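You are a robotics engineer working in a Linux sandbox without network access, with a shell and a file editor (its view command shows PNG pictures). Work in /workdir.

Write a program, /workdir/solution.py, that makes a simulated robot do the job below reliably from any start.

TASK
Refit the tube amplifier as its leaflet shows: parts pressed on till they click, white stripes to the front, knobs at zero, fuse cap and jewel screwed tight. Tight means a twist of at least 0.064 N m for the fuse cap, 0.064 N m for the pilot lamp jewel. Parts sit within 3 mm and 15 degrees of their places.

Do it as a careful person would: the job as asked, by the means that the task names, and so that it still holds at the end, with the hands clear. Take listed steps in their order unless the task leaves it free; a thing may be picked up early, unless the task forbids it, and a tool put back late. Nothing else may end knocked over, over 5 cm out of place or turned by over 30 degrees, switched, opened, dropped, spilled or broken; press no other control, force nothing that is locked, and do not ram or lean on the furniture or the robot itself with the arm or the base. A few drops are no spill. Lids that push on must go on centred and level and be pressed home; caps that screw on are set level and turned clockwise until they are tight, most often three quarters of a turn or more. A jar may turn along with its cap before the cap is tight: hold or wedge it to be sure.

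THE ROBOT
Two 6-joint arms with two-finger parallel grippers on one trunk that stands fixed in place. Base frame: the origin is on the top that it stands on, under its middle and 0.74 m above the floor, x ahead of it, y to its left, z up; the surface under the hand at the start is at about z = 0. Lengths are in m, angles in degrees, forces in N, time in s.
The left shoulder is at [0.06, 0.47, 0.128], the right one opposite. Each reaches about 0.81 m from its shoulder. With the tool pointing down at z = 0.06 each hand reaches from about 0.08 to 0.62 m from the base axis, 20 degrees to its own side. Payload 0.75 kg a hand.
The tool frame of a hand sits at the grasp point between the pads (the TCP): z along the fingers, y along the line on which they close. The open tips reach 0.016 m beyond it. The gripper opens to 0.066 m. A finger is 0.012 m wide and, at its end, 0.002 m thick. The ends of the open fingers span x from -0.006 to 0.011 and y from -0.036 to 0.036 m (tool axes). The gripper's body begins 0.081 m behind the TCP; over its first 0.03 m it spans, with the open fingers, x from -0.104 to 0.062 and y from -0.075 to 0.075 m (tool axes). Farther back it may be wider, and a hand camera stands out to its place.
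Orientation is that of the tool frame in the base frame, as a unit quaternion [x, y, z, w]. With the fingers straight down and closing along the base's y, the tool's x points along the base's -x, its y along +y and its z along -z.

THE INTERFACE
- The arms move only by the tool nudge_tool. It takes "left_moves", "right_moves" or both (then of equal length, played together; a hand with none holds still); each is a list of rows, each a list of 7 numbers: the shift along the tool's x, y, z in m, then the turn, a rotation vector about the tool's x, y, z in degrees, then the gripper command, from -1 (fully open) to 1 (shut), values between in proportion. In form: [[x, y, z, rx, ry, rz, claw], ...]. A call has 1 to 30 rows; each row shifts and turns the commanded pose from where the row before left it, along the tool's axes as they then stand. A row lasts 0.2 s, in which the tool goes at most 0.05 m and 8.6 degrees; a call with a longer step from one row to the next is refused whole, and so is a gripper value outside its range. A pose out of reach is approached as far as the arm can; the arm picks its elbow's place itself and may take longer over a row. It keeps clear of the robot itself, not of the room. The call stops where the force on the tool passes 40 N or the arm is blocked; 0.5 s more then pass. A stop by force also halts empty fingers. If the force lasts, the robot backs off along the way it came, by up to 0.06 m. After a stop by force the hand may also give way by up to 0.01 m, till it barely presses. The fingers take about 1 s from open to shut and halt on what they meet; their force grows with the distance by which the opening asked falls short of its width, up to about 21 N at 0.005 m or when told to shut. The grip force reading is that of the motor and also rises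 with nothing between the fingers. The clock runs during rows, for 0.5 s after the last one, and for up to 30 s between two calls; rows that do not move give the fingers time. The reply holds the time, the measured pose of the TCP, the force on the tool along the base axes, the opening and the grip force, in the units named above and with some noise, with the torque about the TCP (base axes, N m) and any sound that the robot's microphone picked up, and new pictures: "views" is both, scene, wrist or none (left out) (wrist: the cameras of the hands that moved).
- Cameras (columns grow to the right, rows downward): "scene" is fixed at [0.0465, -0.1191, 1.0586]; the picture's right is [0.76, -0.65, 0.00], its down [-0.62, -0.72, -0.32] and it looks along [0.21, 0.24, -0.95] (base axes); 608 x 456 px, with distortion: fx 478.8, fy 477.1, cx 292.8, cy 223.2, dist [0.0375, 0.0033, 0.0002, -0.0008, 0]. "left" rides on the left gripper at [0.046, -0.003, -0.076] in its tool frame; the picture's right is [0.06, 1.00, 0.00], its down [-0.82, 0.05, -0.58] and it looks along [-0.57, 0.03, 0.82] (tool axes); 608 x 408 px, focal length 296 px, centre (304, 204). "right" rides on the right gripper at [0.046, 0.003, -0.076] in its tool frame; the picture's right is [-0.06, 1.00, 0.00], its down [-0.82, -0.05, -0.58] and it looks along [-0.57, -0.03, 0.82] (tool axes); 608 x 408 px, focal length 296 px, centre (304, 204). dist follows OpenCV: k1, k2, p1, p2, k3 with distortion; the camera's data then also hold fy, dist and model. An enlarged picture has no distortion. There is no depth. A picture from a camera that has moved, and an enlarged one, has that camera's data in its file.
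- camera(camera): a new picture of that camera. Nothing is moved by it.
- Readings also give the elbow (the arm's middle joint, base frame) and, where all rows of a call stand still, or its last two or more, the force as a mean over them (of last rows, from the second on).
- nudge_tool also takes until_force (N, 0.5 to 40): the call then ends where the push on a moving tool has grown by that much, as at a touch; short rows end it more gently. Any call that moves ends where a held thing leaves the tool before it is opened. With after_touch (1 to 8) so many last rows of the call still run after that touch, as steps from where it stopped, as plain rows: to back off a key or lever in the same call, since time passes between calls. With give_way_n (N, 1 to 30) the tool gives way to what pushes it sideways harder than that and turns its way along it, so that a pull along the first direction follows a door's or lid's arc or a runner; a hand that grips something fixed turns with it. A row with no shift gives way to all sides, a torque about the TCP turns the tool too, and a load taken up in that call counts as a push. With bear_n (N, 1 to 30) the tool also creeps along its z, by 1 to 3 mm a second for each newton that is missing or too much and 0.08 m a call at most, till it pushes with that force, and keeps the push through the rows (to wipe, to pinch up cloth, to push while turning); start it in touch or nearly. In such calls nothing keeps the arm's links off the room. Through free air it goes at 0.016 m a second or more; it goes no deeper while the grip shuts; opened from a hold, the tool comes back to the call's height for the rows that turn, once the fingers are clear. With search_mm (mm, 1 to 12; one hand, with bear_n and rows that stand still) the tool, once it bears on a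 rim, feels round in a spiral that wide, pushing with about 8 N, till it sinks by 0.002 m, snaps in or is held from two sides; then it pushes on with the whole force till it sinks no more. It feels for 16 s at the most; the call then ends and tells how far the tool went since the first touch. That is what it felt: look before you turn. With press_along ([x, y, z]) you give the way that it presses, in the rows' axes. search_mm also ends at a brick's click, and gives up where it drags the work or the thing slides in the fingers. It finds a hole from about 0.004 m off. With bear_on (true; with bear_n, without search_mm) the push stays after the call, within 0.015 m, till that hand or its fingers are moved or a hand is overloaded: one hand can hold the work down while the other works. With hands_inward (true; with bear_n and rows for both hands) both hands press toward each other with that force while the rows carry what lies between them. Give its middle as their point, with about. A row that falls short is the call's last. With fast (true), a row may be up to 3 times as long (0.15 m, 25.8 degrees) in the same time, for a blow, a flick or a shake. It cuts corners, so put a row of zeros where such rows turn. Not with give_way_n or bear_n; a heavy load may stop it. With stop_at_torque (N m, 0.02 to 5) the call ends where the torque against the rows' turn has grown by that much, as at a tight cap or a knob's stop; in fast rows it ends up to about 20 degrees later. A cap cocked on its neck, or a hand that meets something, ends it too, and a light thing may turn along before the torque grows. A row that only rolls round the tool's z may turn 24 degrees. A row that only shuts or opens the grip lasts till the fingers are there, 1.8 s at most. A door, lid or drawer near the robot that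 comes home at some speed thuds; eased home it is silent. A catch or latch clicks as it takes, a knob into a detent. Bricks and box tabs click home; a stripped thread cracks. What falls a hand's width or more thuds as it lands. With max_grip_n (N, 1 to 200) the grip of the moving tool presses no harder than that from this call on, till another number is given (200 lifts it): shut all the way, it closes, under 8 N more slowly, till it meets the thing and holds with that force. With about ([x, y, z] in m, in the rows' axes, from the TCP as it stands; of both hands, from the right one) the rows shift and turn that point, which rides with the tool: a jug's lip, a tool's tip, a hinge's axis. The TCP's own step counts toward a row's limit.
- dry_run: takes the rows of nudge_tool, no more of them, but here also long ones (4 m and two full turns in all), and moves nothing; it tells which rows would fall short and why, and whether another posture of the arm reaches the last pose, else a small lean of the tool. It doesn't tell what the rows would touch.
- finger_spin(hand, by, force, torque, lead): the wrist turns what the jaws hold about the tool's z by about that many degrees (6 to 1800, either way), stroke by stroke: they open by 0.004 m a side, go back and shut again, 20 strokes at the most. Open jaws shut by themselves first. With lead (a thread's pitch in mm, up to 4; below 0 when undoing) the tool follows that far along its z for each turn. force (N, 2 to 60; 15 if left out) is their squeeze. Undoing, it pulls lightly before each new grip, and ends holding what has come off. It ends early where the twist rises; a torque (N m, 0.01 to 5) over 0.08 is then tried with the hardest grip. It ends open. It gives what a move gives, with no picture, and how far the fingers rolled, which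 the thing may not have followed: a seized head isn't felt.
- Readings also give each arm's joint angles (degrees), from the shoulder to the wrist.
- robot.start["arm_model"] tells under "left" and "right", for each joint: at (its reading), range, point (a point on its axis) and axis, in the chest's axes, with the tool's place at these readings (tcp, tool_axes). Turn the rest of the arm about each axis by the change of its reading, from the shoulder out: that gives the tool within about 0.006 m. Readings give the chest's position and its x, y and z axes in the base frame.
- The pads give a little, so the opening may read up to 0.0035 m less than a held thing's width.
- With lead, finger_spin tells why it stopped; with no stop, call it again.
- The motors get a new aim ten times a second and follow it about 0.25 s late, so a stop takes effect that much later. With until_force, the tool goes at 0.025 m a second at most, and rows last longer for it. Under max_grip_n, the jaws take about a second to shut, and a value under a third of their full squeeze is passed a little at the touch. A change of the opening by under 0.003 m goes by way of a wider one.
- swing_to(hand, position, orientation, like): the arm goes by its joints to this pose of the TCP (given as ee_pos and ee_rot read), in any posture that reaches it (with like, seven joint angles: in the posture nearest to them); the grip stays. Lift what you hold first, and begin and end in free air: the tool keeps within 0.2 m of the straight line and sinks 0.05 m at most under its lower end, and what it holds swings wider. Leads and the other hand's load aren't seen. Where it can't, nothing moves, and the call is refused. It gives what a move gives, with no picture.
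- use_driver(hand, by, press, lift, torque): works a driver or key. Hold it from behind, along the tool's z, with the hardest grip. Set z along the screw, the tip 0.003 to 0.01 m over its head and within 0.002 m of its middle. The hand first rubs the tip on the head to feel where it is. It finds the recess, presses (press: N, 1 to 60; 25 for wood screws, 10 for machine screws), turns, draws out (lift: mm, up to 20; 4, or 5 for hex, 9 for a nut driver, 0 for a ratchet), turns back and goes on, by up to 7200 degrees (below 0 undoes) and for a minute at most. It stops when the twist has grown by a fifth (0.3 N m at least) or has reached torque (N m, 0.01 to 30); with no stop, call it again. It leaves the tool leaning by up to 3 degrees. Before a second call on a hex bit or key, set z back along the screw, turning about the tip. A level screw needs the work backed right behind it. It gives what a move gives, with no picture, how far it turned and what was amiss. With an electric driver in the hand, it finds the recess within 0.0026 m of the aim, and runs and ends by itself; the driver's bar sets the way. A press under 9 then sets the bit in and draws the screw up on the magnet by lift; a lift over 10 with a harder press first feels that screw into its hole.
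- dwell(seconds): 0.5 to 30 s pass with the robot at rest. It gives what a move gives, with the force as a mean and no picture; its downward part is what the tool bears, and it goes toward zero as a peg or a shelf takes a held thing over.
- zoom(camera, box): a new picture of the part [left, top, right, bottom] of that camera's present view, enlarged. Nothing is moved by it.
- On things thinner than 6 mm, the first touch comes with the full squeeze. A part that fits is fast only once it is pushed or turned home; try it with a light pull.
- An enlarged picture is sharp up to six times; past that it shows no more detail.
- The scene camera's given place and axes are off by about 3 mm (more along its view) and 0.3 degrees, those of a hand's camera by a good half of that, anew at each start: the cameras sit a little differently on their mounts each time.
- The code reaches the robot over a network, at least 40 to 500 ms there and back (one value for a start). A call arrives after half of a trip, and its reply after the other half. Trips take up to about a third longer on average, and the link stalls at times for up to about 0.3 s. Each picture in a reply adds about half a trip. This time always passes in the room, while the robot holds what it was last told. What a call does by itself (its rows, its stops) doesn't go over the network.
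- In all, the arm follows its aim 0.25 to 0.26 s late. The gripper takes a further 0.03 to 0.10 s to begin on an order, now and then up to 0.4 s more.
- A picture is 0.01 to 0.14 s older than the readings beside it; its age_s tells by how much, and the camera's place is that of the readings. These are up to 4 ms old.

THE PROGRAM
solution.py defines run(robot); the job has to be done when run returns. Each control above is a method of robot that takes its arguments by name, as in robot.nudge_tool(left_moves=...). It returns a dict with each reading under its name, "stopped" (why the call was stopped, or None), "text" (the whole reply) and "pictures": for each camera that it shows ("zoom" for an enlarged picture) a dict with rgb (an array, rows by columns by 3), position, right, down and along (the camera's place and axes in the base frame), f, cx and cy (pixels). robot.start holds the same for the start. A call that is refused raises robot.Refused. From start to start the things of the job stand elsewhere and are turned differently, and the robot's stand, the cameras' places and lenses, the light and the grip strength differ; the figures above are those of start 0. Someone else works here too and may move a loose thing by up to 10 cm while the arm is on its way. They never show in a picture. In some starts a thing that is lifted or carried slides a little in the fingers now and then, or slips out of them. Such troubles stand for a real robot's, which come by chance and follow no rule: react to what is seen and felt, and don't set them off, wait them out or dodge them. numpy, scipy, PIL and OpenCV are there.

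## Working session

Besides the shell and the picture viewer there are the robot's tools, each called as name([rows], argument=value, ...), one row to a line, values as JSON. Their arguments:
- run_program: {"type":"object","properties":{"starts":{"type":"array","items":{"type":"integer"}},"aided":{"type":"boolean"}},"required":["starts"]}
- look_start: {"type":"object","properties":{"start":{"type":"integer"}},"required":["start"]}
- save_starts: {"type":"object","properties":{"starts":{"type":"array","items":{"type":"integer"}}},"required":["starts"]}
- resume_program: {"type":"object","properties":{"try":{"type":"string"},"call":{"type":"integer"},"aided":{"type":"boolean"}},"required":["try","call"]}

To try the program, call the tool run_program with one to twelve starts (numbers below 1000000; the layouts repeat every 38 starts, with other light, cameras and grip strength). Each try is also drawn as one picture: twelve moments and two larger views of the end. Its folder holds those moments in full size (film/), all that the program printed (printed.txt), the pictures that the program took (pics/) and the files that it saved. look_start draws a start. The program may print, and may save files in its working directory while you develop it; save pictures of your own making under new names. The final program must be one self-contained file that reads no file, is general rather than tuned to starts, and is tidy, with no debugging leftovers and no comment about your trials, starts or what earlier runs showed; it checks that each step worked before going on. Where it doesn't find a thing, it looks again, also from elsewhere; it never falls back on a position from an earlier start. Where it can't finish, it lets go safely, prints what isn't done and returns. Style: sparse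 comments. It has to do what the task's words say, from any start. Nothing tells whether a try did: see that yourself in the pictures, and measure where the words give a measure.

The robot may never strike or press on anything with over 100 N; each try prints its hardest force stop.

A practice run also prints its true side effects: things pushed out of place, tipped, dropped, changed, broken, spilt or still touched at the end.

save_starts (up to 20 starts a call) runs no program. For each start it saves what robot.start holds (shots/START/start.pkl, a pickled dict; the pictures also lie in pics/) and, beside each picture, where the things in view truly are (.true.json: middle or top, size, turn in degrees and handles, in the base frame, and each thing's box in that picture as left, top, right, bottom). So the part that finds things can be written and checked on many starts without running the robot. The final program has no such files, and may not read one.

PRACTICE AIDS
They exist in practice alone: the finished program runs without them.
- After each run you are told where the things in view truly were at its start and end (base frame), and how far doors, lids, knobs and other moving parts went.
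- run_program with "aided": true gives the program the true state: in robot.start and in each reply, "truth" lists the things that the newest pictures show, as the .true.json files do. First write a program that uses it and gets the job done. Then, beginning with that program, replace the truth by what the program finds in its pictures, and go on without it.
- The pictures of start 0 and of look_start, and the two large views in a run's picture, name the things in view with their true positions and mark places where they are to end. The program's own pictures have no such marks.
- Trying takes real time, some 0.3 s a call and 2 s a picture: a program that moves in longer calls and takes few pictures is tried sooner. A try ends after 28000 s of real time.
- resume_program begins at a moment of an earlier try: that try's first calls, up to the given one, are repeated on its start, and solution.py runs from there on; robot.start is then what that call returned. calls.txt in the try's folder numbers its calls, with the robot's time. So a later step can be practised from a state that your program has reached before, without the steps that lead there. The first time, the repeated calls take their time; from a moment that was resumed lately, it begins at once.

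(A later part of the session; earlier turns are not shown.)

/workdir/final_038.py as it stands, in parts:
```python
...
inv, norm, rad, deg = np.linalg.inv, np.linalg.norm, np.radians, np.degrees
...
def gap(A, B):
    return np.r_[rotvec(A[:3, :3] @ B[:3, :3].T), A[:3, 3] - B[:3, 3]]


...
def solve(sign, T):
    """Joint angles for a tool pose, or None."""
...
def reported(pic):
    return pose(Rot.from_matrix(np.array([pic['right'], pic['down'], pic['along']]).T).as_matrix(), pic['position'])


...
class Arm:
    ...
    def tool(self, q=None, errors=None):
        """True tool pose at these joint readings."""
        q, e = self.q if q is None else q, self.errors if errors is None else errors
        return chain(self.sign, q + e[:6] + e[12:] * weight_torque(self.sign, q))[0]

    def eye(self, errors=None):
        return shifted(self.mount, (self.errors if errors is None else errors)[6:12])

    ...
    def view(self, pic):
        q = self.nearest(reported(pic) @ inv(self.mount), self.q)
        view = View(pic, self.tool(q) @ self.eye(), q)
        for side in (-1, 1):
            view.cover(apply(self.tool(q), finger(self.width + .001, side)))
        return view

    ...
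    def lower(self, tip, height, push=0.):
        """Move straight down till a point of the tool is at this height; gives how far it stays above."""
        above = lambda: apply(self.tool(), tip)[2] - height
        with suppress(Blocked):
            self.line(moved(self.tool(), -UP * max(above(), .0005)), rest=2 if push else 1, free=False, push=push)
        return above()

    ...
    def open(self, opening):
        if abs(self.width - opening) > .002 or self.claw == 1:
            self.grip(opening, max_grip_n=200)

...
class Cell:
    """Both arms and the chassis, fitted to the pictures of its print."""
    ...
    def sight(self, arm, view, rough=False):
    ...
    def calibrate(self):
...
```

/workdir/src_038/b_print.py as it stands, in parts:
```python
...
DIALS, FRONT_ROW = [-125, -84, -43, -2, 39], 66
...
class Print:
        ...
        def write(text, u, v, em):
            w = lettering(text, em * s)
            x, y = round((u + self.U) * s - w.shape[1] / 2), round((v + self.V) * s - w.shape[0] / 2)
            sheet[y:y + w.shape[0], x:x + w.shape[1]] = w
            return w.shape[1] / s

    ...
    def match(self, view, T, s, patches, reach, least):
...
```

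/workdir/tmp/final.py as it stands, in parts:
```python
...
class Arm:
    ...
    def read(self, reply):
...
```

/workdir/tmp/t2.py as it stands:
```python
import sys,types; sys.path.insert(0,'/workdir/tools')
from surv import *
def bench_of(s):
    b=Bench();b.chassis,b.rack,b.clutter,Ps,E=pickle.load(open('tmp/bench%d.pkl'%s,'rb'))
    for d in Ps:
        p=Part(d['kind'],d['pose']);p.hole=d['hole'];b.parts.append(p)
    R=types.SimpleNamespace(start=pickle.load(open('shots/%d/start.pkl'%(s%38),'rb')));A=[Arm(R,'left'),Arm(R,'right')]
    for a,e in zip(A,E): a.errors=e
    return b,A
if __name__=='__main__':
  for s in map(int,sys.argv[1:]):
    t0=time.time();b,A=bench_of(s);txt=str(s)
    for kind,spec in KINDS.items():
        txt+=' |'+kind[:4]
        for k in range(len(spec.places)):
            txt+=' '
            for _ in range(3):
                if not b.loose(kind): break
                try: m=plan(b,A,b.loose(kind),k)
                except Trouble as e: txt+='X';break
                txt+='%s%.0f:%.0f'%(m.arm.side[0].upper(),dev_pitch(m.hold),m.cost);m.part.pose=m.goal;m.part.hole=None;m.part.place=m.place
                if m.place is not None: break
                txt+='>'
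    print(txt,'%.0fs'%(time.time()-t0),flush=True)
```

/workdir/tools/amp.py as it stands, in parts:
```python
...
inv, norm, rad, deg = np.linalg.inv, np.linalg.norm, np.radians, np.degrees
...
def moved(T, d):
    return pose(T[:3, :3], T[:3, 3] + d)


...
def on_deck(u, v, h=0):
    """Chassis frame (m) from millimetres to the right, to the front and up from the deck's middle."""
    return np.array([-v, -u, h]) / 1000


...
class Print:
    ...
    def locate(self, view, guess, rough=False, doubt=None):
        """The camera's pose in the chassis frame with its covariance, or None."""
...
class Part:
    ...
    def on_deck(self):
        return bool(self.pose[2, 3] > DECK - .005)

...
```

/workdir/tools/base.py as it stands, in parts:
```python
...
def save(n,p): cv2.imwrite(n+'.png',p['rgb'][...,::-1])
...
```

```bash
cd /workdir && ls runs/038_start284/pics | grep -E "(left|right).png" | sort -n | head -120 | tr '\n' ' '; echo; sed -n 1,92p solution.py; cat tools/mock.py | head -60; cat tools/mk.sh; ls src
```

```text
000_left.png 000_right.png 005_left.png 007_left.png 010_left.png 012_left.png 015_left.png 017_left.png 020_left.png 022_left.png 026_right.png 029_right.png 031_right.png 034_right.png 036_right.png 039_right.png 041_right.png 044_right.png 048_left.png 050_left.png 052_left.png 055_left.png 057_left.png 059_left.png 062_left.png 064_left.png 066_left.png 069_left.png 071_left.png 073_left.png 077_right.png 079_right.png 082_right.png 084_right.png 087_right.png 089_right.png 091_right.png 094_right.png 096_right.png 098_right.png 100_right.png 103_right.png 134_left.png 137_left.png 169_left.png 172_left.png 198_left.png 201_left.png 250_left.png 253_left.png 323_left.png 326_left.png 360_left.png 363_left.png 388_left.png 391_left.png 423_left.png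 426_left.png 453_left.png 457_left.png 520_left.png 523_left.png 587_left.png 590_left.png 626_right.png 629_right.png 835_left.png 837_left.png 839_left.png 841_left.png 843_left.png 845_left.png 847_left.png 850_left.png 852_left.png 854_left.png 856_left.png 858_left.png 861_right.png 863_right.png 865_right.png 867_right.png 869_right.png 871_right.png 873_right.png 875_right.png 877_right.png 879_right.png 881_right.png 883_right.png 914_right.png 917_right.png 1146_left.png 1148_left.png 1150_left.png 1152_left.png 1154_left.png 1156_left.png 1158_left.png 1160_left.png 1162_left.png 1164_left.png 1167_left.png 1169_left.png 1172_right.png 1174_right.png 1176_right.png 1178_right.png 1180_right.png 1182_right.png 1184_right.png 1186_right.png 1188_right.png 1190_right.png 1192_right.png 1194_right.png 1225_right.png 1228_right.png 1405_left.png 1407_left.png 
"""Refit the tube amplifier: calibrate the arms on the chassis's print, find the parts, fit them in the leaflet's order."""
import re
from collections import namedtuple
from contextlib import suppress
from functools import lru_cache

import cv2
import numpy as np
from scipy.ndimage import binary_dilation, label, median_filter
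from scipy.spatial.transform import Rotation as Rot

inv, norm, rad, deg = np.linalg.inv, np.linalg.norm, np.radians, np.degrees
UP = np.array([0., 0, 1])


def ry(a):
    c, s = np.cos(a), np.sin(a)
    return np.array([[c, 0, s], [0, 1, 0], [-s, 0, c]])


def rz(a):
    c, s = np.cos(a), np.sin(a)
    return np.array([[c, -s, 0], [s, c, 0], [0, 0, 1]])


def turn(v):
    return cv2.Rodrigues(np.array(v, float))[0]


def rotvec(R):
    v = np.array([R[2, 1] - R[1, 2], R[0, 2] - R[2, 0], R[1, 0] - R[0, 1]]) / 2
    s, c = norm(v), (np.trace(R) - 1) / 2
    if c < -.9:
        return Rot.from_matrix(R).as_rotvec()
    return v * np.arctan2(s, c) / s if s > 1e-12 else v


def swing(a, b):
    """The least turn that takes direction a to b."""
    axis = np.cross(a, b)
    return turn(axis * np.arctan2(norm(axis), a @ b) / (norm(axis) + 1e-12))


def pose(R=np.eye(3), p=(0, 0, 0)):
    T = np.eye(4)
    T[:3, :3], T[:3, 3] = R, p
    return T


def shifted(T, x):
    return pose(turn(x[:3]) @ T[:3, :3], T[:3, 3] + x[3:])


def moved(T, d):
    return pose(T[:3, :3], T[:3, 3] + d)


def about(axis, point, angle):
    """The twist that turns a pose about a point, given from its origin."""
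    return angle * np.r_[axis, np.cross(point, axis)]


def gap(A, B):
    return np.r_[rotvec(A[:3, :3] @ B[:3, :3].T), A[:3, 3] - B[:3, 3]]


def apply(T, X):
    return np.asarray(X) @ T[:3, :3].T + T[:3, 3]


def unit(v):
    return v / norm(v, axis=-1, keepdims=True)


def wrap(a):
    return (a + np.pi) % (2 * np.pi) - np.pi


def first(tries):
    return next((t for t in tries if t is not None), None)


def jacobian(f, x, h=1e-6):
    r = f(x)
    return r, np.stack([(f(x + h * e) - r) / h for e in np.eye(len(x))], 1)


def downward(yaw=0., pitch=0.):
    """Tool pointing down; a positive pitch swings the fingers away from the camera's side."""
    return rz(yaw) @ ry(np.pi - pitch)


import sys,types; sys.path.insert(0,'/workdir/tools'); sys.path.insert(0,'/workdir/tmp')
import os,pickle,numpy as np,amp
from t2 import *
s=int(sys.argv[1]);b,A=bench_of(s);b.clutter=np.pad(b.clutter,((0,PLAN[0]-len(b.clutter)),(0,0)));rng=np.random.default_rng(s);start=pickle.load(open('shots/%d/start.pkl'%(s%38),'rb'));os.chdir('tmp')
if len(sys.argv)>2:
    c=b.loose('capacitor')[0];c.pose=postures('capacitor',apply(b.chassis,on_deck(0,135,-56)))[1].pose
    c=b.loose('preamp')[0];c.pose=postures('preamp',apply(b.rack,[-.06,0,.02]))[5].pose;c.hole=None
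    c=b.loose('shield')[0];c.pose=postures('shield',c.pose[:3,3])[7].pose
    c=b.loose('knob')[0];c.pose=postures('knob',c.pose[:3,3])[3].pose
    c=b.loose('cap')[0];c.pose=postures('cap',c.pose[:3,3])[11].pose
    c=b.loose('fuse')[0];c.pose=postures('fuse',np.array([.15,.2,0]))[11].pose;c.hole=None
    c=b.loose('power')[0];c.pose=postures('power',np.array([.17,.28,0]))[2].pose;c.hole=None
class R:
    Refused=KeyboardInterrupt
    def __init__(r): r.start=start;r.t=0;r.calls=0;r.S={a.side:[a.aim.copy(),a.q.copy(),.066] for a in A};r.turn=0;r.pics=0
    def nudge_tool(r,left_moves=None,right_moves=None,**o):
        side='left' if left_moves else 'right';rows=left_moves or right_moves;S=r.S[side];a=job.cell.arms[side=='right'];r.calls+=1;r.t+=.8+.2*len(rows);stop=None;text=''
        assert len(rows)<=30
        for w in rows:
            assert norm(w[:3])<=.05 and (norm(w[3:6])<=8.6 or norm(w[3:5])<1e-6 and abs(w[5])<=24),w
            S[0]=S[0]@pose(turn(rad(w[3:6])),w[:3]);c=a.nearest(S[0],S[1]-a.droop(S[1]));c=c+a.droop(c+a.droop(c));S[1]=np.clip(S[1],c-a.slack(c),c+a.slack(c))
            if 'stop_at_torque' in o:
                r.turn+=w[5]
                if r.turn>1000:
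                    stop='the torque grew';S[0]=chain(a.sign,S[1])[0]
                    if o['stop_at_torque']>.09: r.turn=0
                    break
        want=(1-rows[-1][6])*.033
        if abs(want-S[2])>.003 and not(want==0 and job.load): r.t+=.8
        if abs(want-S[2])>.002 and job.bench.parts:
            X=apply(a.tool(S[1]),hand_points(round(min(want,S[2]) if want else S[2],3)));near=[p.kind for p in job.bench.parts if p.distance(X)<.001 and p is not CUR[0]]
            if near: print('opening changes at',near,r.t)
        S[2]=want or CUR[0].spec.width-.0015
        z=apply(a.tool(S[1]),job.load.grip[:3,3])[2]-DECK-job.load.spec.seat if job.load else apply(a.tool(S[1]),[0,0,.016])[2]-DECK-.0653
        p=job.load if job.load else CUR[0]
        if z<.0005 and p.kind not in SILENT and (job.load is None)==(p.kind=='shield') and (job.socket is not None or p.place is not None) and not hasattr(p,'snapped'): text='heard: snap';p.snapped=1
        T,e=chain(a.sign,S[1])[:2]
        return {'t':r.t,'text':text,'stopped':stop,side+'_width':S[2],side+'_wrist_force':[0,0,0],side+'_torque':[0,0,0],side+'_joint angles':np.insert(deg(S[1]),2,0),side+'_ee_rot':Rot.from_matrix(T[:3,:3]).as_quat(),side+'_ee_pos':T[:3,3],side+'_elbow':e}
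r=R();CUR=[None];J=amp.Job
def init(self,robot,old=J.__init__):
    global job;old(self,robot);job=self
J.__init__=init
def sv(self):
    self.park();self.bench=b;self.cell.chassis=b.chassis
    for x,y in zip(self.cell.arms,A): x.errors=y.errors;x.follow([AWAY])
def cu(self,part,P): CUR[0]=part;r.pics+=1;return types.SimpleNamespace(open=np.ones(2))
J.survey=sv;J.closeup=cu;amp.Cell.offset=lambda *a:None;amp.keep=lambda *a,**k:0;amp.dev_trouble=lambda j:0
amp.fit=lambda v,sh,P,ax,*a,**k:(shifted(P,rng.normal(size=len(ax))*.15@np.array(ax)),.7);amp.marked=lambda v,k,P,l:P
amp.run(r);print('sim %.0f calls %d pics %d cpu %.0f'%(r.t,r.calls,r.pics,time.process_time()))
#!/bin/sh
cd /workdir; cat src/[a-z]*.py > tools/amp.py; cat tools/amp.py $1 > solution.py; python -c "import ast;ast.parse(open('solution.py').read())"
a_geom.py
b_print.py
b_shape.py
b_sight.py
b_spot.py
c_arm.py
d_cell.py
e_bench.py
f_plan.py
g_job.py
z_dev.py
```

```bash
cd /workdir && cat > tmp/replay.py <<'E'
import sys,os,json,pickle,types,importlib.util,numpy as np
from PIL import Image
spec=importlib.util.spec_from_file_location('S',sys.argv[3] if len(sys.argv)>3 else '/workdir/final_038.py');S=importlib.util.module_from_spec(spec);spec.loader.exec_module(S)
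globals().update({k:v for k,v in vars(S).items() if not k.startswith('__')})
np.set_printoptions(precision=2,suppress=True,linewidth=170)
d=sys.argv[1];s=int(d.split('start')[1]);upto=int(sys.argv[2])
start=pickle.load(open(f'/workdir/shots/{s}/start.pkl','rb'))
cell=Cell(types.SimpleNamespace(start=start))
fs=sorted([f for f in os.listdir(d+'/pics') if f.endswith(('left.png','right.png')) and not f.startswith('000')],key=lambda f:int(f.split('_')[0]))
def load(f):
    p=json.load(open(f'{d}/pics/{f[:-4]}.json'));p['rgb']=np.array(Image.open(f'{d}/pics/{f}').convert('RGB'));return p
def view_of(f):
    arm=cell.arms['right' in f];p=load(f);q=solve(arm.sign,reported(p)@inv(arm.mount));arm.q=q;arm.width=.066
    return arm,arm.view(p)
def report():
    print('chassis',cell.chassis[:2,3]*1000,deg(np.arctan2(cell.chassis[1,0],cell.chassis[0,0])))
    for a in cell.arms: print(a.side,'joints',deg(a.errors[:6]),'cam',deg(a.errors[6:9]),a.errors[9:12]*1000,'sag',a.errors[12:]*1000)
for i,f in enumerate(fs):
    if int(f.split('_')[0])>upto: break
    arm,v=view_of(f);T=cell.sight(arm,v,i<16)
    if T is not None and i<16: cell.calibrate()
    if i==39: cell.calibrate()
    print(f,deg(v.q),None if T is None else (lambda g:np.r_[deg(g[:3]),g[3:]*1000])(gap(arm.tool(v.q)@arm.eye(),cell.chassis@T)))
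    if i in (7,15,39): report()
E
timeout 300 python tmp/replay.py runs/038_start284 640; python - <<'E'
import json
t=json.load(open('/workdir/shots/284/pics/000_scene.true.json'))
print([x for x in (t if isinstance(t,list) else t.get('things',t)) if 'chassis' in str(x).lower() or 'amplifier' in str(x).lower()][:2])
E
```

```text
005_left.png [ 67.1   26.18  47.94  -9.3  102.06  64.77] [ 0.02  0.06  0.    0.26 -0.1   0.14]
007_left.png [51.76  9.88 80.98  6.93 71.67 -9.06] [-0.09 -0.05 -0.02 -0.17  0.25 -0.29]
010_left.png [ 52.11  19.    69.34   0.58  97.89 -49.24] [-0.03  0.07 -0.03  0.17  0.   -0.17]
012_left.png [ 54.07  36.66  44.75   5.7  120.89   1.73] [-0.01  0.   -0.02 -0.44 -0.12 -0.24]
015_left.png [ 74.96  23.38  67.16 -20.92  93.82  92.54] [ 0.03  0.05 -0.02  0.07 -0.37  0.57]
017_left.png [ 82.04  -9.38 123.25 -46.21  49.36  78.65] [-0.09  0.06 -0.09  0.27 -0.18 -0.06]
020_left.png [ 53.04  13.18  83.62   5.73  80.3  -19.69] [-0.    0.04 -0.03  0.03  0.26 -0.54]
022_left.png [52.02 16.59 78.38  8.84 89.91 59.02] [ 0.07  0.04 -0.06 -0.14 -0.07 -0.39]
chassis [359.86  26.22] 1.2940585877940067
left joints [ 0.    0.11  1.01 -4.16 -2.88  2.63] cam [-0.16  0.12 -0.01] [ 1.33 -0.64 -1.49] sag [ 0.   -0.04 -3.05  1.14 -2.56 -0.  ]
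right joints [0. 0. 0. 0. 0. 0.] cam [0. 0. 0.] [0. 0. 0.] sag [0. 0. 0. 0. 0. 0.]
026_right.png [ 68.72  31.49  38.82  -9.62 105.66  65.34] [-2.36 -0.95 -0.53 -6.02 11.25  5.53]
029_right.png [57.08 19.84 68.55  0.68 72.19  2.93] [-1.15 -0.53 -0.41 -2.46  4.01  3.43]
031_right.png [ 60.02  33.36  48.31  -7.02 103.17 -35.43] [-1.34  1.03 -0.18  3.38  3.92  8.36]
034_right.png [ 60.93  41.64  39.35  -0.51 119.81  16.82] [ -0.97   1.42  -0.1    1.18 -31.66  12.22]
036_right.png [ 79.9   39.23  43.74 -27.95  99.86 100.84] [ -1.41  -0.53  -0.44  -0.15 -12.21   1.18]
039_right.png [ 86.2    1.51 111.59 -50.96  50.89  89.54] [-2.13 -1.55 -0.85 -4.22 12.94 -1.28]
041_right.png [59.03 25.78 66.34 -0.9  84.73 -5.81] [ -1.53  -0.15  -0.07  -1.56 -16.26   0.64]
044_right.png [57.47 25.47 64.91  2.44 92.9  71.41] [-0.57  0.09 -0.05 -1.1  -3.78 -0.51]
chassis [347.99  18.48] -0.22684508425848354
left joints [ 1.52  0.1   1.02 -4.16 -2.89  2.62] cam [-0.16  0.12 -0.01] [ 1.33 -0.64 -1.49] sag [ 0.   -0.02 -3.05  1.18 -2.6  -0.  ]
right joints [-1.26 -0.44  0.75  2.69 -2.75 -4.75] cam [-0.12  0.07 -0.05] [ 3.8   3.27 -3.1 ] sag [ 0.   -1.02  3.53  0.12  5.68  0.  ]
048_left.png [ 64.71 -51.03 123.27   4.24 109.77  63.64] None
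050_left.png [ 33.1  -38.04 117.19   3.86 103.43  31.92] [ 0.15  0.13 -0.04 -0.33  0.35 -2.48]
052_left.png [ 19.8  -23.05 107.51   4.05  97.76  18.49] None
055_left.png [14.2  -6.81 92.74  4.13 96.31 12.97] None
057_left.png [ 10.62  12.55  68.14   4.15 101.6    9.78] None
059_left.png [10.65 14.4  64.1   1.54 93.19  8.99] None
062_left.png [26.82 28.5  41.77  5.21 99.81  0.15] None
064_left.png [ 32.88  30.83  39.12   4.16 110.78   6.52] None
066_left.png [ 40.89  13.71  66.32   4.19 101.76  14.56] [ 0.07  0.22  0.01  0.89  0.44 -0.66]
069_left.png [50.23  0.74 83.45  4.18 98.11 24.43] [ 0.08  0.17 -0.01  0.92  0.42 -0.24]
071_left.png [63.14 -8.38 93.64  4.1  96.76 37.18] [ 0.05 -0.03  0.02  0.68  0.42 -0.4 ]
073_left.png [ 80.14 -13.33  99.12   4.02  96.33  53.77] [ 0.06 -0.13 -0.01  0.44  0.06  0.1 ]
077_right.png [ 79.5  -31.53 112.82  -2.6  100.22  82.93] None
079_right.png [ 55.69 -23.99 107.47  -2.69  98.47  59.11] None
082_right.png [ 41.37 -12.63  98.16  -2.73  96.15  44.84] None
084_right.png [32.43  1.63 82.87 -2.41 97.59 36.13] None
087_right.png [ 25.84  21.78  54.88  -2.53 105.76  29.38] None
089_right.png [21.68 20.97 54.99 -2.93 95.47 24.17] None
091_right.png [36.07 32.74 35.55  0.7  96.75 13.72] None
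094_right.png [ 42.07  32.48  36.44   0.33 103.86  20.11] None
096_right.png [ 51.55  29.99  41.19  -2.11 109.95  30.17] None
098_right.png [ 61.13  19.56  58.42  -2.52 104.48  39.71] None
100_right.png [ 72.13  10.93  70.73  -2.65 100.54  50.59] None
103_right.png [84.94  6.7  75.95 -2.77 99.18 63.26] None
chassis [348.08  18.32] -0.21347907350337675
left joints [ 1.47  0.06  0.65 -4.09 -2.91  2.59] cam [-0.18  0.13 -0.01] [ 1.46 -0.86 -1.76] sag [ 0.    0.31 -1.33 -0.48 -4.68 -0.  ]
right joints [-1.28 -0.47  0.78  2.68 -2.76 -4.78] cam [-0.12  0.07 -0.05] [ 3.8   3.18 -3.1 ] sag [ 0.   -1.02  3.62  0.12  5.72  0.  ]
134_left.png [ 48.33  39.64  36.36   3.91 106.86 -93.82] [-0.12  0.14  0.04  0.44 -0.02 -0.35]
137_left.png [ 47.76  37.26  45.42   3.77  99.82 -93.93] [-0.11  0.27  0.04  0.9   0.15 -1.2 ]
169_left.png [ 43.14  25.78  60.56   4.52  96.04 -67.53] [-0.16  0.25  0.04  0.89  0.55 -1.38]
172_left.png [ 43.43  25.49  65.99   3.97  90.86 -67.4 ] [-0.12  0.21  0.03  0.35  0.51 -1.29]
198_left.png [ 50.12  50.04  21.97   9.23 104.24 -39.11] [-0.2   0.22  0.19  0.53  0.18 -1.  ]
201_left.png [ 50.14  46.78  34.36   9.16  95.64 -40.46] [-0.18  0.19  0.12  0.44  0.2  -0.96]
250_left.png [66.14 47.53 28.67 -6.59 84.14 24.18] None
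253_left.png [65.95 45.26 37.38 -6.46 77.68 23.25] None
323_left.png [60.09 46.01 28.5   4.04 98.58 -1.45] [-0.17  0.12  0.07  0.67  0.09 -0.3 ]
326_left.png [60.06 44.62 36.17  4.17 93.18 -1.19] [-0.06  0.23  0.08  0.82 -0.34  0.15]
360_left.png [57.36 30.48 60.71  2.36 83.65  5.7 ] [-0.1   0.14 -0.01  0.46 -0.02 -0.26]
363_left.png [57.43 30.39 66.25  2.03 77.63  5.7 ] [-0.1   0.11 -0.01  0.28 -0.13 -0.3 ]
388_left.png [  53.65   26.09   68.24    4.2    88.46 -127.33] [-0.09  0.4  -0.02  1.12  0.17 -0.84]
391_left.png [  53.44   25.85   73.41    3.84   82.68 -126.81] [-0.12  0.43 -0.01  1.08 -0.06 -0.74]
423_left.png [  49.84   16.14   83.22    4.11   82.98 -131.38] [-0.01  0.4  -0.04  1.03 -0.34 -0.42]
426_left.png [  49.28   17.34   86.47    3.8    78.08 -132.45] [-0.05  0.35 -0.05  0.75 -0.   -0.48]
453_left.png [57.16 30.76 49.21  2.85 94.35  5.42] [-0.1   0.19  0.02  0.89  0.42 -0.16]
457_left.png [57.29 29.73 55.78  2.85 88.78  5.45] [-0.12  0.18  0.01  0.72  0.11  0.  ]
520_left.png [53.98 20.09 66.09  1.79 88.15 12.89] [-0.08  0.15 -0.    0.66  0.18 -0.08]
523_left.png [53.96 19.52 71.77  2.22 82.92 12.81] [-0.06  0.18 -0.03  0.63  0.31 -0.42]
587_left.png [49.7  10.19 81.    2.56 83.25  8.58] [-0.07  0.19 -0.03  0.58  0.13 -0.58]
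590_left.png [49.72 10.87 85.09  2.74 78.88  8.35] [ 0.01  0.19 -0.04  0.61  0.1  -0.56]
626_right.png [  66.16   18.98   82.21  -10.29   77.13 -107.61] None
629_right.png [  66.52   20.91   84.75  -10.61   73.02 -106.74] None
[{'name': 'amplifier knob', 'centre': [0.205, -0.071, 0.01], 'size': [0.021, 0.021, 0.019], 'yaw': -146.0, 'tilt': 0, 'foot_top_z': [0.0, 0.019], 'box': [340, 286, 349, 294]}, {'name': 'amplifier knob', 'centre': [0.275, -0.234, 0.01], 'size': [0.021, 0.021, 0.019], 'yaw': 64.0, 'tilt': 0, 'foot_top_z': [0.0, 0.019], 'box': [407, 284, 418, 293]}]
```

```bash
cd /workdir && cat >> tmp/replay.py <<'E'
if os.environ.get('LOO'):
    alls=cell.sightings[:16]
    def res(): return np.array([norm(w@gap(inv(cell.chassis)@a.tool(q)@a.eye(),T)) for a,q,T,w in alls])
    print('all',res())
    for k in range(8,16):
        cell.sightings=alls[:k]+alls[k+1:]
        for a in cell.arms: a.errors=a.errors*0
        cell.calibrate();cell.calibrate();print(k,res()[8:])
        if np.delete(res(),k).max()<8:
            report();a,q,T,w=alls[k];g=gap(inv(cell.chassis)@a.tool(q)@a.eye(),T);print(deg(g[:3]),g[3:]*1000)
E
LOO=1 timeout 300 python tmp/replay.py runs/038_start284 45 | tail -16; python - <<'E'
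from PIL import Image
im=Image.new('RGB',(608*3,408*3))
for i,n in enumerate([26,29,31,34,36,39,41,44]):
    im.paste(Image.open(f'/workdir/runs/038_start284/pics/{n:03d}_right.png'),((i%3)*608,(i//3)*408))
im.save('/tmp/f284_learn.png')
E
```

```text
036_right.png [ 79.9   39.23  43.74 -27.95  99.86 100.84] [ -1.41  -0.53  -0.44  -0.15 -12.21   1.18]
039_right.png [ 86.2    1.51 111.59 -50.96  50.89  89.54] [-2.13 -1.55 -0.85 -4.22 12.94 -1.28]
041_right.png [59.03 25.78 66.34 -0.9  84.73 -5.81] [ -1.53  -0.15  -0.07  -1.56 -16.26   0.64]
044_right.png [57.47 25.47 64.91  2.44 92.9  71.41] [-0.57  0.09 -0.05 -1.1  -3.78 -0.51]
chassis [347.99  18.48] -0.22684508425848354
left joints [ 1.52  0.1   1.02 -4.16 -2.89  2.62] cam [-0.16  0.12 -0.01] [ 1.33 -0.64 -1.49] sag [ 0.   -0.02 -3.05  1.18 -2.6  -0.  ]
right joints [-1.26 -0.44  0.75  2.69 -2.75 -4.75] cam [-0.12  0.07 -0.05] [ 3.8   3.27 -3.1 ] sag [ 0.   -1.02  3.53  0.12  5.68  0.  ]
all [ 2.34  2.1   1.31  0.85  2.86  1.99  1.63  2.03 84.78 63.1  78.51 19.36 10.75 83.78 28.68 16.58]
8 [95.43 76.01 88.84  7.41  2.49 96.66 13.95  4.55]
9 [93.7  82.49 95.98  6.34  6.7  93.66  7.14  7.01]
10 [88.4  76.89 95.56  9.82 12.62 84.37 11.83 14.49]
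11 [62.6  36.91 47.84 54.44 27.92 66.29 66.43 39.32]
12 [52.72 43.32 64.91 41.4  52.5  54.71 50.89 54.41]
13 [ 91.26  68.99  79.88  15.26   2.64 100.82  22.58   7.68]
14 [53.83 26.46 34.02 64.61 38.45 58.7  82.68 50.99]
15 [47.66 38.41 61.03 48.55 53.64 52.12 58.54 61.68]
```

View /tmp/f284_learn.png

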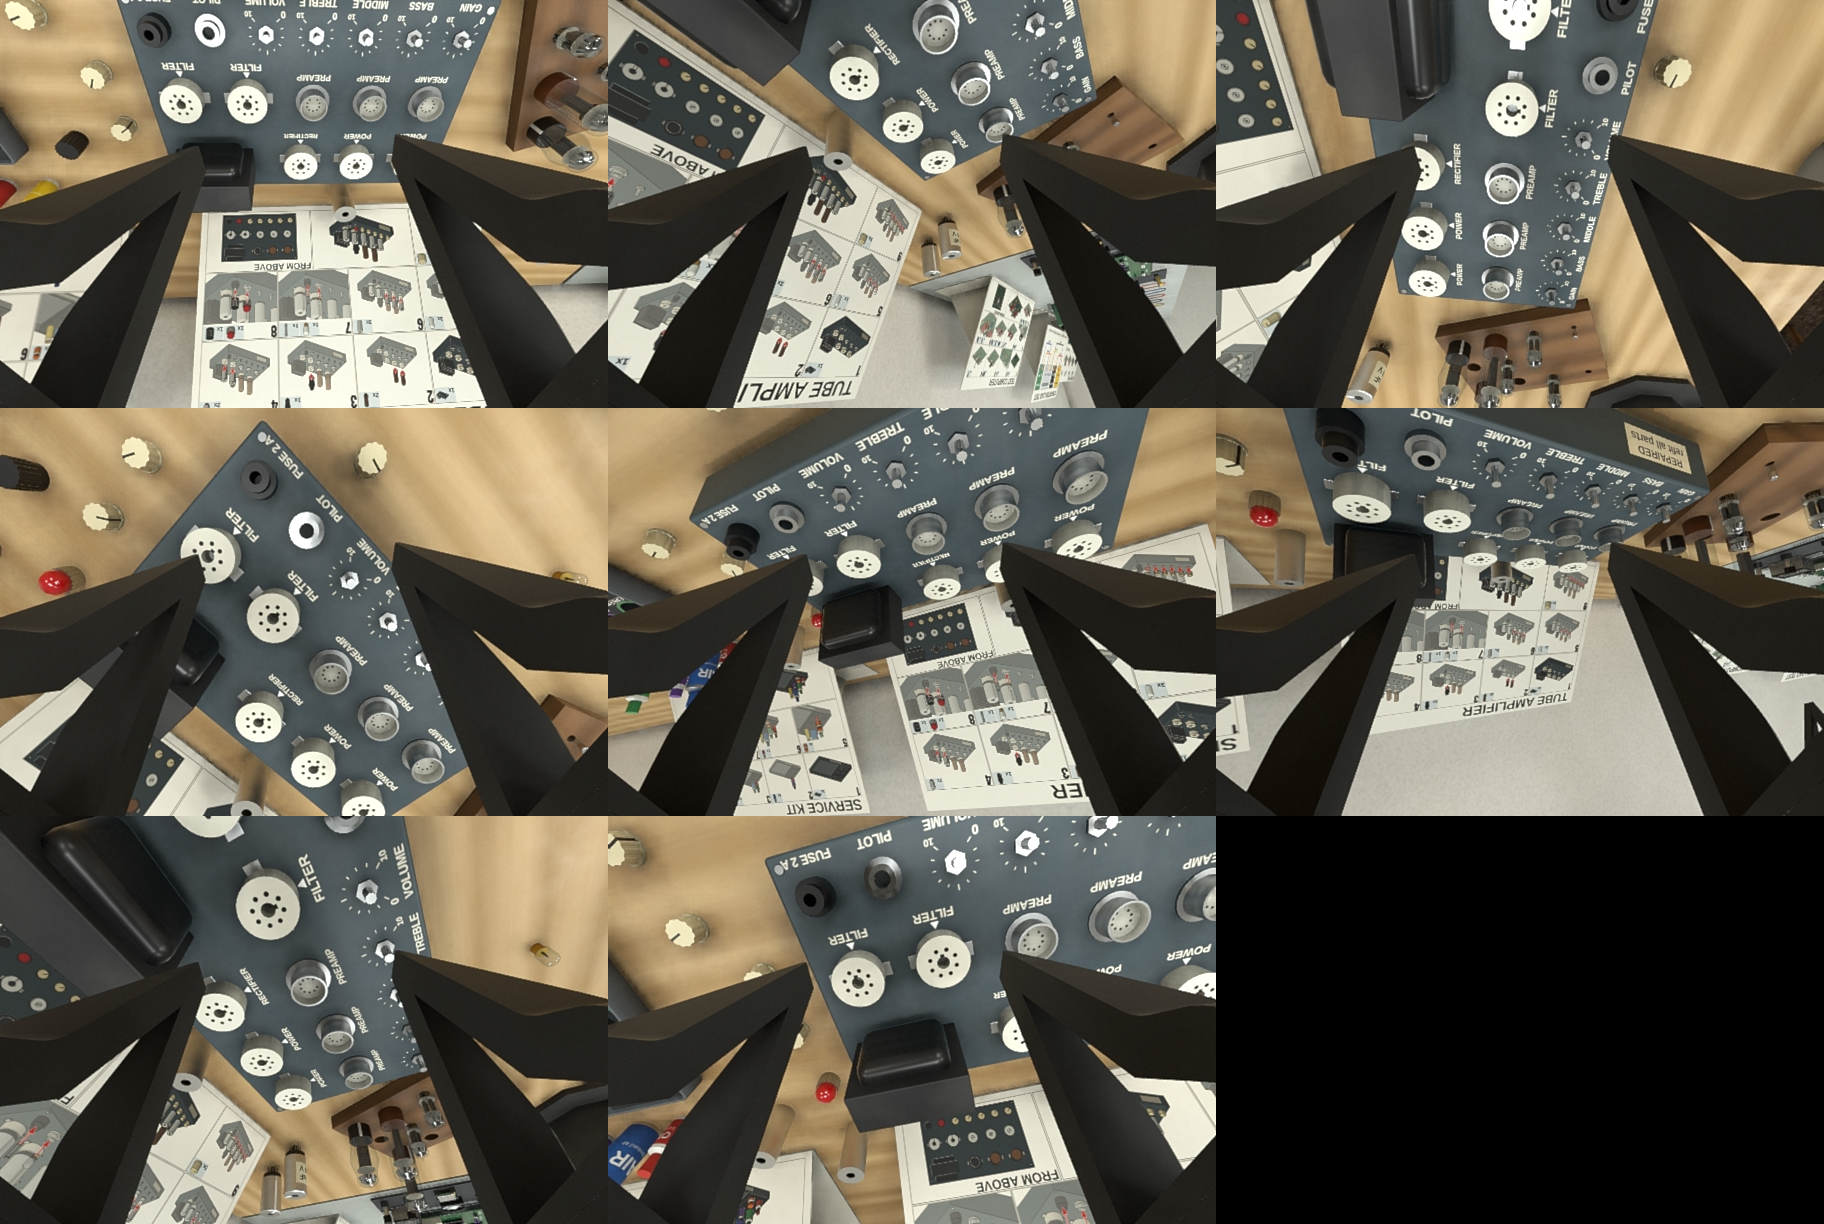

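```bash
cd /workdir && cat >> tmp/replay.py <<'E'
if os.environ.get('ALT'):
    import time
    for f,(a,q,T,w) in zip(fs[:16],cell.sightings):
        arm,v=view_of(f);out=[];t=time.process_time()
        for k in (-2,-1,0,1,2):
            r=cell.print.locate(v,moved(T,on_deck(41*k,0)),True)
            out.append(None if r is None else (int(r[2]),round(float(gap(r[0],T)[4]*1000))))
        print(f,out,round(time.process_time()-t,2))
E
ALT=1 timeout 300 python tmp/replay.py runs/038_start284 45 | tail -16
```

```text
005_left.png [None, None, (25, 0), None, None] 0.13
007_left.png [None, None, (24, 0), None, None] 0.19
010_left.png [(12, 82), (17, 41), (54, 0), (18, -42), (14, -83)] 0.35
012_left.png [None, (13, 42), (40, 0), (17, -40), (15, -82)] 0.35
015_left.png [None, None, (36, 0), (13, -40), (12, -81)] 0.24
017_left.png [(12, 82), (15, 41), (34, 0), None, None] 0.25
020_left.png [None, (14, 41), (36, 0), (11, -41), None] 0.33
022_left.png [None, (14, 41), (38, 0), (17, -40), (15, -81)] 0.29
026_right.png [(20, 81), (43, 39), (19, -1), (14, -41), None] 0.33
029_right.png [None, (27, 41), (10, 0), (10, -41), None] 0.28
031_right.png [(17, 82), (50, 41), (16, 0), (12, -41), None] 0.37
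034_right.png [(10, 83), (10, 42), (37, 0), None, None] 0.3
036_right.png [(12, 82), (12, 41), (41, 0), None, None] 0.23
039_right.png [(17, 83), (48, 41), (16, 0), (12, -41), None] 0.36
041_right.png [None, (10, 41), (33, 0), None, None] 0.29
044_right.png [None, (10, 41), (28, 0), None, None] 0.2
```

```bash
cd /workdir && diff -r src src_038 && echo src_same; grep -n "def search" -B3 src/b_print.py; grep -n "def sight" -A18 src/d_cell.py; ls -ld --time-style=full-iso runs/03[3-8]* | awk '{print $6,substr($7,1,8),$9}' | sort | tail -50; ls shots | tr '\n' ' '; for d in runs/0[23]*_start*; do [ -f $d/pics/000_right.png ] && echo -n "$(basename $d) "; done
```

```text
src_same
222-            return None
223-        return T, inv(A + np.diag(sigma ** -2) / 100), good
224-
225:    def search(self, view):
17:    def sight(self, arm, view, rough=False):
18-        guesses = self.print.search(view) if self.chassis is None else [self.chassis]
19-        if rough and self.chassis is not None:
20-            guesses = guesses + self.print.search(view)
21-        for C in guesses:
22-            found = self.print.locate(view, inv(C) @ view.T, rough)
23-            if found:
24-                T, cov, _ = found
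25-                whiten = np.linalg.cholesky(inv(4 * cov + np.diag(np.repeat([.001, .0003], 3) ** 2))).T
26-                self.sightings.append((arm, view.q, T, whiten))
27-                if self.chassis is None:
28-                    C = view.T @ inv(T)
29-                    self.chassis = pose(rz(np.arctan2(C[1, 0], C[0, 0])), [*C[:2, 3], DECK])
30-                return T
31-
32-    def calibrate(self):
33-        spread = np.r_[1, 1, 1, SPREAD, SPREAD]
34-        C = self.chassis
35-        x = np.r_[C[:2, 3], np.arctan2(C[1, 0], C[0, 0]), self.arms[0].errors, self.arms[1].errors]
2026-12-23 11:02:03 runs/033_start217
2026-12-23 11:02:36 runs/033_start215
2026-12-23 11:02:36 runs/033_start216
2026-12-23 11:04:13 runs/033_start222
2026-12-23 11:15:08 runs/033_start212
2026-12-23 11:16:24 runs/033_start221
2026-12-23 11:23:25 runs/033_start223
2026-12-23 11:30:11 runs/033_start214
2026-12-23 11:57:24 runs/034_start227
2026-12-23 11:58:30 runs/034_start226
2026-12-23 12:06:47 runs/034_start225
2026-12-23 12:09:14 runs/034_start224
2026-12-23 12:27:01 runs/035_start224
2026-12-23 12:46:46 runs/035_start265
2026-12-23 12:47:15 runs/035_start231
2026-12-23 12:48:05 runs/035_start235
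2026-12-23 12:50:51 runs/035_start263
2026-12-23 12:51:45 runs/035_start230
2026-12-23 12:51:54 runs/035_start232
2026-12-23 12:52:03 runs/035_start248
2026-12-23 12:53:05 runs/035_start233
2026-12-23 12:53:43 runs/035_start264
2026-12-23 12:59:17 runs/035_start247
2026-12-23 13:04:08 runs/035_start228
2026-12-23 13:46:50 runs/036_start238
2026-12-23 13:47:19 runs/036_start229
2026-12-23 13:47:29 runs/036_start242
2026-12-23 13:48:43 runs/036_start237
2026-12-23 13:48:44 runs/036_start239
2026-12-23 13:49:36 runs/036_start234
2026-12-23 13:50:17 runs/036_start257
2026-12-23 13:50:42 runs/036_start244
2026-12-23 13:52:21 runs/036_start236
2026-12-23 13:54:46 runs/036_start241
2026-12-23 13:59:18 runs/036_start240
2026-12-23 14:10:53 runs/037_start243
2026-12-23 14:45:53 runs/037_start239
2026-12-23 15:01:12 runs/036_start243
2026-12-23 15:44:09 runs/038_start275
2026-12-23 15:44:54 runs/038_start293
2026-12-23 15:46:25 runs/038_start287
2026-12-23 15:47:13 runs/038_start277
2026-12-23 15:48:37 runs/038_start292
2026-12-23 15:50:59 runs/038_start290
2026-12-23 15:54:22 runs/038_start283
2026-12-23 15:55:08 runs/038_start289
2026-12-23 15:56:06 runs/038_start294
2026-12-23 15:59:34 runs/038_start291
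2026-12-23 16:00:40 runs/038_start288
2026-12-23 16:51:22 runs/038_start284
0 1 10 11 12 13 14 15 16 17 18 19 2 20 21 22 23 24 25 26 27 28 284 29 3 30 31 32 33 34 35 36 37 4 5 6 7 8 9 025_start1 025_start13 025_start16 025_start23 026_start38 026_start39 026_start40 026_start41 026_start42 026_start43 026_start44 026_start45 026_start46 026_start47 026_start48 026_start49 027_start76 027_start78 027_start79 027_start80 028_start76 029_start114 029_start115 029_start116 029_start117 029_start118 029_start119 029_start120 029_start121 029_start122 029_start123 029_start124 029_start125 030_start124 030_start126 030_start127 030_start128 030_start130 030_start131 030_start137 030_start143 030_start153 030_start158 030_start161 030_start163 031_start191 031_start196 031_start199 031_start200 031_start201 031_start202 031_start203 031_start204 031_start206 031_start207 031_start208 031_start219 032_start209 032_start210 033_start211 033_start212 033_start213 033_start214 033_start215 033_start216 033_start217 033_start218 033_start220 033_start221 033_start222 033_start223 034_start224 034_start225 034_start226 034_start227 035_start224 035_start228 035_start230 035_start231 035_start232 035_start233 035_start235 035_start247 035_start248 035_start263 035_start264 035_start265 036_start229 036_start234 036_start236 036_start237 036_start238 036_start239 036_start240 036_start241 036_start242 036_start243 036_start244 036_start257 037_start239 037_start243 038_start275 038_start277 038_start283 038_start284 038_start287 038_start288 038_start289 038_start290 038_start291 038_start292 038_start293 038_start294 
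```

save_starts(starts=[275,277,283,287,288,289,290,291,292,293,294,229,234,236,237,238,239,240,241,242])

```text
shots/275: start.pkl, pics/000_scene.true.json, pics/000_right.true.json, pics/000_left.true.json
shots/277: start.pkl, pics/000_scene.true.json, pics/000_right.true.json, pics/000_left.true.json
shots/283: start.pkl, pics/000_scene.true.json, pics/000_right.true.json, pics/000_left.true.json
shots/287: start.pkl, pics/000_scene.true.json, pics/000_right.true.json, pics/000_left.true.json
shots/288: start.pkl, pics/000_scene.true.json, pics/000_right.true.json, pics/000_left.true.json
shots/289: start.pkl, pics/000_scene.true.json, pics/000_right.true.json, pics/000_left.true.json
shots/290: start.pkl, pics/000_scene.true.json, pics/000_right.true.json, pics/000_left.true.json
shots/291: start.pkl, pics/000_scene.true.json, pics/000_right.true.json, pics/000_left.true.json
shots/292: start.pkl, pics/000_scene.true.json, pics/000_right.true.json, pics/000_left.true.json
shots/293: start.pkl, pics/000_scene.true.json, pics/000_right.true.json, pics/000_left.true.json
shots/294: start.pkl, pics/000_scene.true.json, pics/000_right.true.json, pics/000_left.true.json
shots/229: start.pkl, pics/000_scene.true.json, pics/000_right.true.json, pics/000_left.true.json
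shots/234: start.pkl, pics/000_scene.true.json, pics/000_right.true.json, pics/000_left.true.json
shots/236: start.pkl, pics/000_scene.true.json, pics/000_right.true.json, pics/000_left.true.json
shots/237: start.pkl, pics/000_scene.true.json, pics/000_right.true.json, pics/000_left.true.json
shots/238: start.pkl, pics/000_scene.true.json, pics/000_right.true.json, pics/000_left.true.json
shots/239: start.pkl, pics/000_scene.true.json, pics/000_right.true.json, pics/000_left.true.json
shots/240: start.pkl, pics/000_scene.true.json, pics/000_right.true.json, pics/000_left.true.json
shots/241: start.pkl, pics/000_scene.true.json, pics/000_right.true.json, pics/000_left.true.json
shots/242: start.pkl, pics/000_scene.true.json, pics/000_right.true.json, pics/000_left.true.json
```

```bash
cd /workdir && python - <<'E'
p='src/b_print.py';s=open(p).read()
s=s.replace('''    def search(self, view):''','''    def best_dial(self, view, found):
        """The dials look alike: of this pose and those some dials aside, the one that matches most of the print."""
        rivals = (self.locate(view, moved(found[0], on_deck(k * (DIALS[1] - DIALS[0]), 0)), True) for k in (-1, 1, -2, 2))
        return max([found, *filter(None, rivals)], key=lambda match: match[2])

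    def search(self, view):''',1);open(p,'w').write(s)
p='src/d_cell.py';s=open(p).read()
s=s.replace("T, cov, _ = found\n","T, cov, _ = self.print.best_dial(view, found) if rough else found\n",1);open(p,'w').write(s)
E
python tools/final.py; cp solution.py final_039.py; diff final_038.py final_039.py
timeout 100 python tmp/replay.py runs/038_start284 640 /workdir/final_039.py | grep -E "right|chassis"
cat > tmp/margin.py <<'E'
import sys,os,json,pickle,types,numpy as np,cv2
cv2.setNumThreads(1)
sys.path.insert(0,'/workdir')
from PIL import Image
from final_039 import *
for d in sys.argv[1:]:
    s=int(d.split('start')[1]);start=pickle.load(open(f'/workdir/shots/{s}/start.pkl','rb'));cell=Cell(types.SimpleNamespace(start=start))
    fs=sorted([f for f in os.listdir(d+'/pics') if f.endswith(('left.png','right.png')) and not f.startswith('000')],key=lambda f:int(f.split('_')[0]))[:16]
    ratios=[];changed=[]
    def bd(view,found):
        R=[cell.print.locate(view,moved(found[0],on_deck(k*41,0)),True) for k in (-1,1,-2,2)]
        A=sorted([found,*filter(None,R)],key=lambda m:-m[2]);ratios.append((A[1][2] if len(A)>1 else 0)/A[0][2])
        if A[0] is not found: changed.append(f)
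        return A[0]
    cell.print.best_dial=bd
    for f in fs:
        p=json.load(open(f'{d}/pics/{f[:-4]}.json'));p['rgb']=np.array(Image.open(f'{d}/pics/{f}').convert('RGB'))
        arm=cell.arms['right' in f];arm.q=solve(arm.sign,reported(p)@inv(arm.mount));arm.width=.066
        if cell.sight(arm,arm.view(p),True) is not None: cell.calibrate()
    res=[norm(w@gap(inv(cell.chassis)@a.tool(q)@a.eye(),T)) for a,q,T,w in cell.sightings]
    print(s,len(res),'worst residual %.1f'%max(res),'rival/best %.2f'%max(ratios),'changed',changed,flush=True)
E
(timeout 170 python tmp/margin.py runs/038_start{275,277,283,287,288,289,290,291,292,293,294} &  timeout 170 python tmp/margin.py runs/038_start284 runs/036_start{229,234,236,237,238,239,240,241,242}; wait)
```

```text
details never reads {'P', 'heights', 'shape', 'eye'}
2097 lines; longest 152 | dev words: ['keep', 'log']
358a359,363
>     def best_dial(self, view, found):
>         """The dials look alike: of this pose and those some dials aside, the one that matches most of the print."""
>         rivals = (self.locate(view, moved(found[0], on_deck(k * (DIALS[1] - DIALS[0]), 0)), True) for k in (-1, 1, -2, 2))
>         return max([found, *filter(None, rivals)], key=lambda match: match[2])
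> 
1037c1042
<                 T, cov, _ = found
---
>                 T, cov, _ = self.print.best_dial(view, found) if rough else found
chassis [359.86  26.22] 1.2940585877940067
right joints [0. 0. 0. 0. 0. 0.] cam [0. 0. 0.] [0. 0. 0.] sag [0. 0. 0. 0. 0. 0.]
026_right.png [ 68.72  31.49  38.82  -9.62 105.66  65.34] [-0.01 -0.04 -0.01 -0.2   0.05 -0.05]
029_right.png [57.08 19.84 68.55  0.68 72.19  2.93] [-0.02 -0.02 -0.01 -0.05  0.16 -0.01]
031_right.png [ 60.02  33.36  48.31  -7.02 103.17 -35.43] [-0.01 -0.07  0.02 -0.2  -0.02 -0.02]
034_right.png [ 60.93  41.64  39.35  -0.51 119.81  16.82] [ 0.   -0.02  0.05  0.27 -0.18 -0.26]
036_right.png [ 79.9   39.23  43.74 -27.95  99.86 100.84] [ 0.09  0.07 -0.05  0.07 -0.23  0.  ]
039_right.png [ 86.2    1.51 111.59 -50.96  50.89  89.54] [ 0.06  0.03 -0.09 -0.4   0.13 -0.27]
041_right.png [59.03 25.78 66.34 -0.9  84.73 -5.81] [-0.01  0.01  0.03  0.01  0.04 -0.09]
044_right.png [57.47 25.47 64.91  2.44 92.9  71.41] [-0.01 -0.02  0.01  0.07 -0.13  0.01]
chassis [349.08  17.85] 0.027824045557858886
right joints [-1.07  0.12  0.06  3.02 -2.32 -4.87] cam [-0.25 -0.1  -0.04] [ 1.13  2.11 -2.  ] sag [ 0.   -0.47 -1.24 -6.03 -1.68 -0.  ]
077_right.png [ 79.5  -31.53 112.82  -2.6  100.22  82.93] None
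079_right.png [ 55.69 -23.99 107.47  -2.69  98.47  59.11] [-0.    0.05 -0.    0.09 -0.26 -0.02]
082_right.png [ 41.37 -12.63  98.16  -2.73  96.15  44.84] [-0.04 -0.01 -0.01  0.12 -0.66  0.11]
084_right.png [32.43  1.63 82.87 -2.41 97.59 36.13] None
087_right.png [ 25.84  21.78  54.88  -2.53 105.76  29.38] None
089_right.png [21.68 20.97 54.99 -2.93 95.47 24.17] None
091_right.png [36.07 32.74 35.55  0.7  96.75 13.72] None
094_right.png [ 42.07  32.48  36.44   0.33 103.86  20.11] [-0.07 -0.05  0.12  0.39 -0.51  0.29]
096_right.png [ 51.55  29.99  41.19  -2.11 109.95  30.17] [-0.06 -0.11  0.05 -0.28 -0.25  0.32]
098_right.png [ 61.13  19.56  58.42  -2.52 104.48  39.71] [-0.04 -0.02  0.    0.11  0.14 -0.21]
100_right.png [ 72.13  10.93  70.73  -2.65 100.54  50.59] [ 0.06  0.09 -0.03  0.16 -0.15 -0.19]
103_right.png [84.94  6.7  75.95 -2.77 99.18 63.26] [ 0.03  0.06 -0.05  0.03  0.37 -0.26]
chassis [349.14  17.57] -0.06868995258860956
right joints [-1.09  0.08  0.02  3.04 -2.29 -4.8 ] cam [-0.25 -0.12 -0.04] [ 1.3   2.23 -2.12] sag [ 0.   -0.37 -1.02 -6.46 -2.55 -0.  ]
626_right.png [  66.16   18.98   82.21  -10.29   77.13 -107.61] [-0.09  0.07 -0.04 -0.31 -0.14 -0.22]
629_right.png [  66.52   20.91   84.75  -10.61   73.02 -106.74] [-0.1   0.06 -0.04 -0.19 -0.08 -0.09]
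284 16 worst residual 2.5 rival/best 0.47 changed ['026_right.png']
275 16 worst residual 1.8 rival/best 0.48 changed []
229 16 worst residual 3.5 rival/best 0.44 changed []
277 16 worst residual 3.5 rival/best 0.46 changed []
234 16 worst residual 2.9 rival/best 0.46 changed []
283 16 worst residual 3.0 rival/best 0.46 changed []
236 16 worst residual 2.9 rival/best 0.46 changed []
287 16 worst residual 2.8 rival/best 0.44 changed []
237 16 worst residual 2.9 rival/best 0.45 changed []
288 16 worst residual 5.3 rival/best 0.45 changed []
238 16 worst residual 3.6 rival/best 0.43 changed []
289 16 worst residual 3.6 rival/best 0.48 changed []
239 16 worst residual 3.7 rival/best 0.44 changed []
290 16 worst residual 2.8 rival/best 0.45 changed []
240 16 worst residual 3.0 rival/best 0.44 changed []
291 16 worst residual 2.2 rival/best 0.44 changed []
241 16 worst residual 3.1 rival/best 0.44 changed []
292 16 worst residual 2.8 rival/best 0.44 changed []
242 16 worst residual 3.3 rival/best 0.45 changed []
293 16 worst residual 2.0 rival/best 0.44 changed []
294 16 worst residual 3.0 rival/best 0.44 changed []
```

```bash
cd /workdir && ls runs | sed -n 's/.*_start//p' | sort -n | uniq | tr '\n' ' '; echo; python - <<'E'
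import os,collections
st=sorted({int(d.split('start')[1]) for d in os.listdir('/workdir/runs') if '_start' in d})
last=[275,277,283,284,287,288,289,290,291,292,293,294,229,234,236,237,238,239,240,241,242,243,244,257]
print('layouts in 036/038',sorted({s%38 for s in last}))
print('other',[l for l in range(38) if l not in {s%38 for s in last}])
E
```

```text
0 1 13 15 16 23 38 39 40 41 42 43 44 45 46 47 48 49 53 76 78 79 80 91 114 115 116 117 118 119 120 121 122 123 124 125 126 127 128 129 130 131 137 143 153 158 161 163 167 191 196 199 200 201 202 203 204 205 206 207 208 209 210 211 212 213 214 215 216 217 218 219 220 221 222 223 224 225 226 227 228 229 230 231 232 233 234 235 236 237 238 239 240 241 242 243 244 247 248 257 263 264 265 275 277 283 284 287 288 289 290 291 292 293 294 
layouts in 036/038 [1, 6, 8, 9, 10, 11, 12, 13, 14, 15, 16, 17, 18, 21, 22, 23, 24, 25, 26, 27, 28, 29]
other [0, 2, 3, 4, 5, 7, 19, 20, 30, 31, 32, 33, 34, 35, 36, 37]
```

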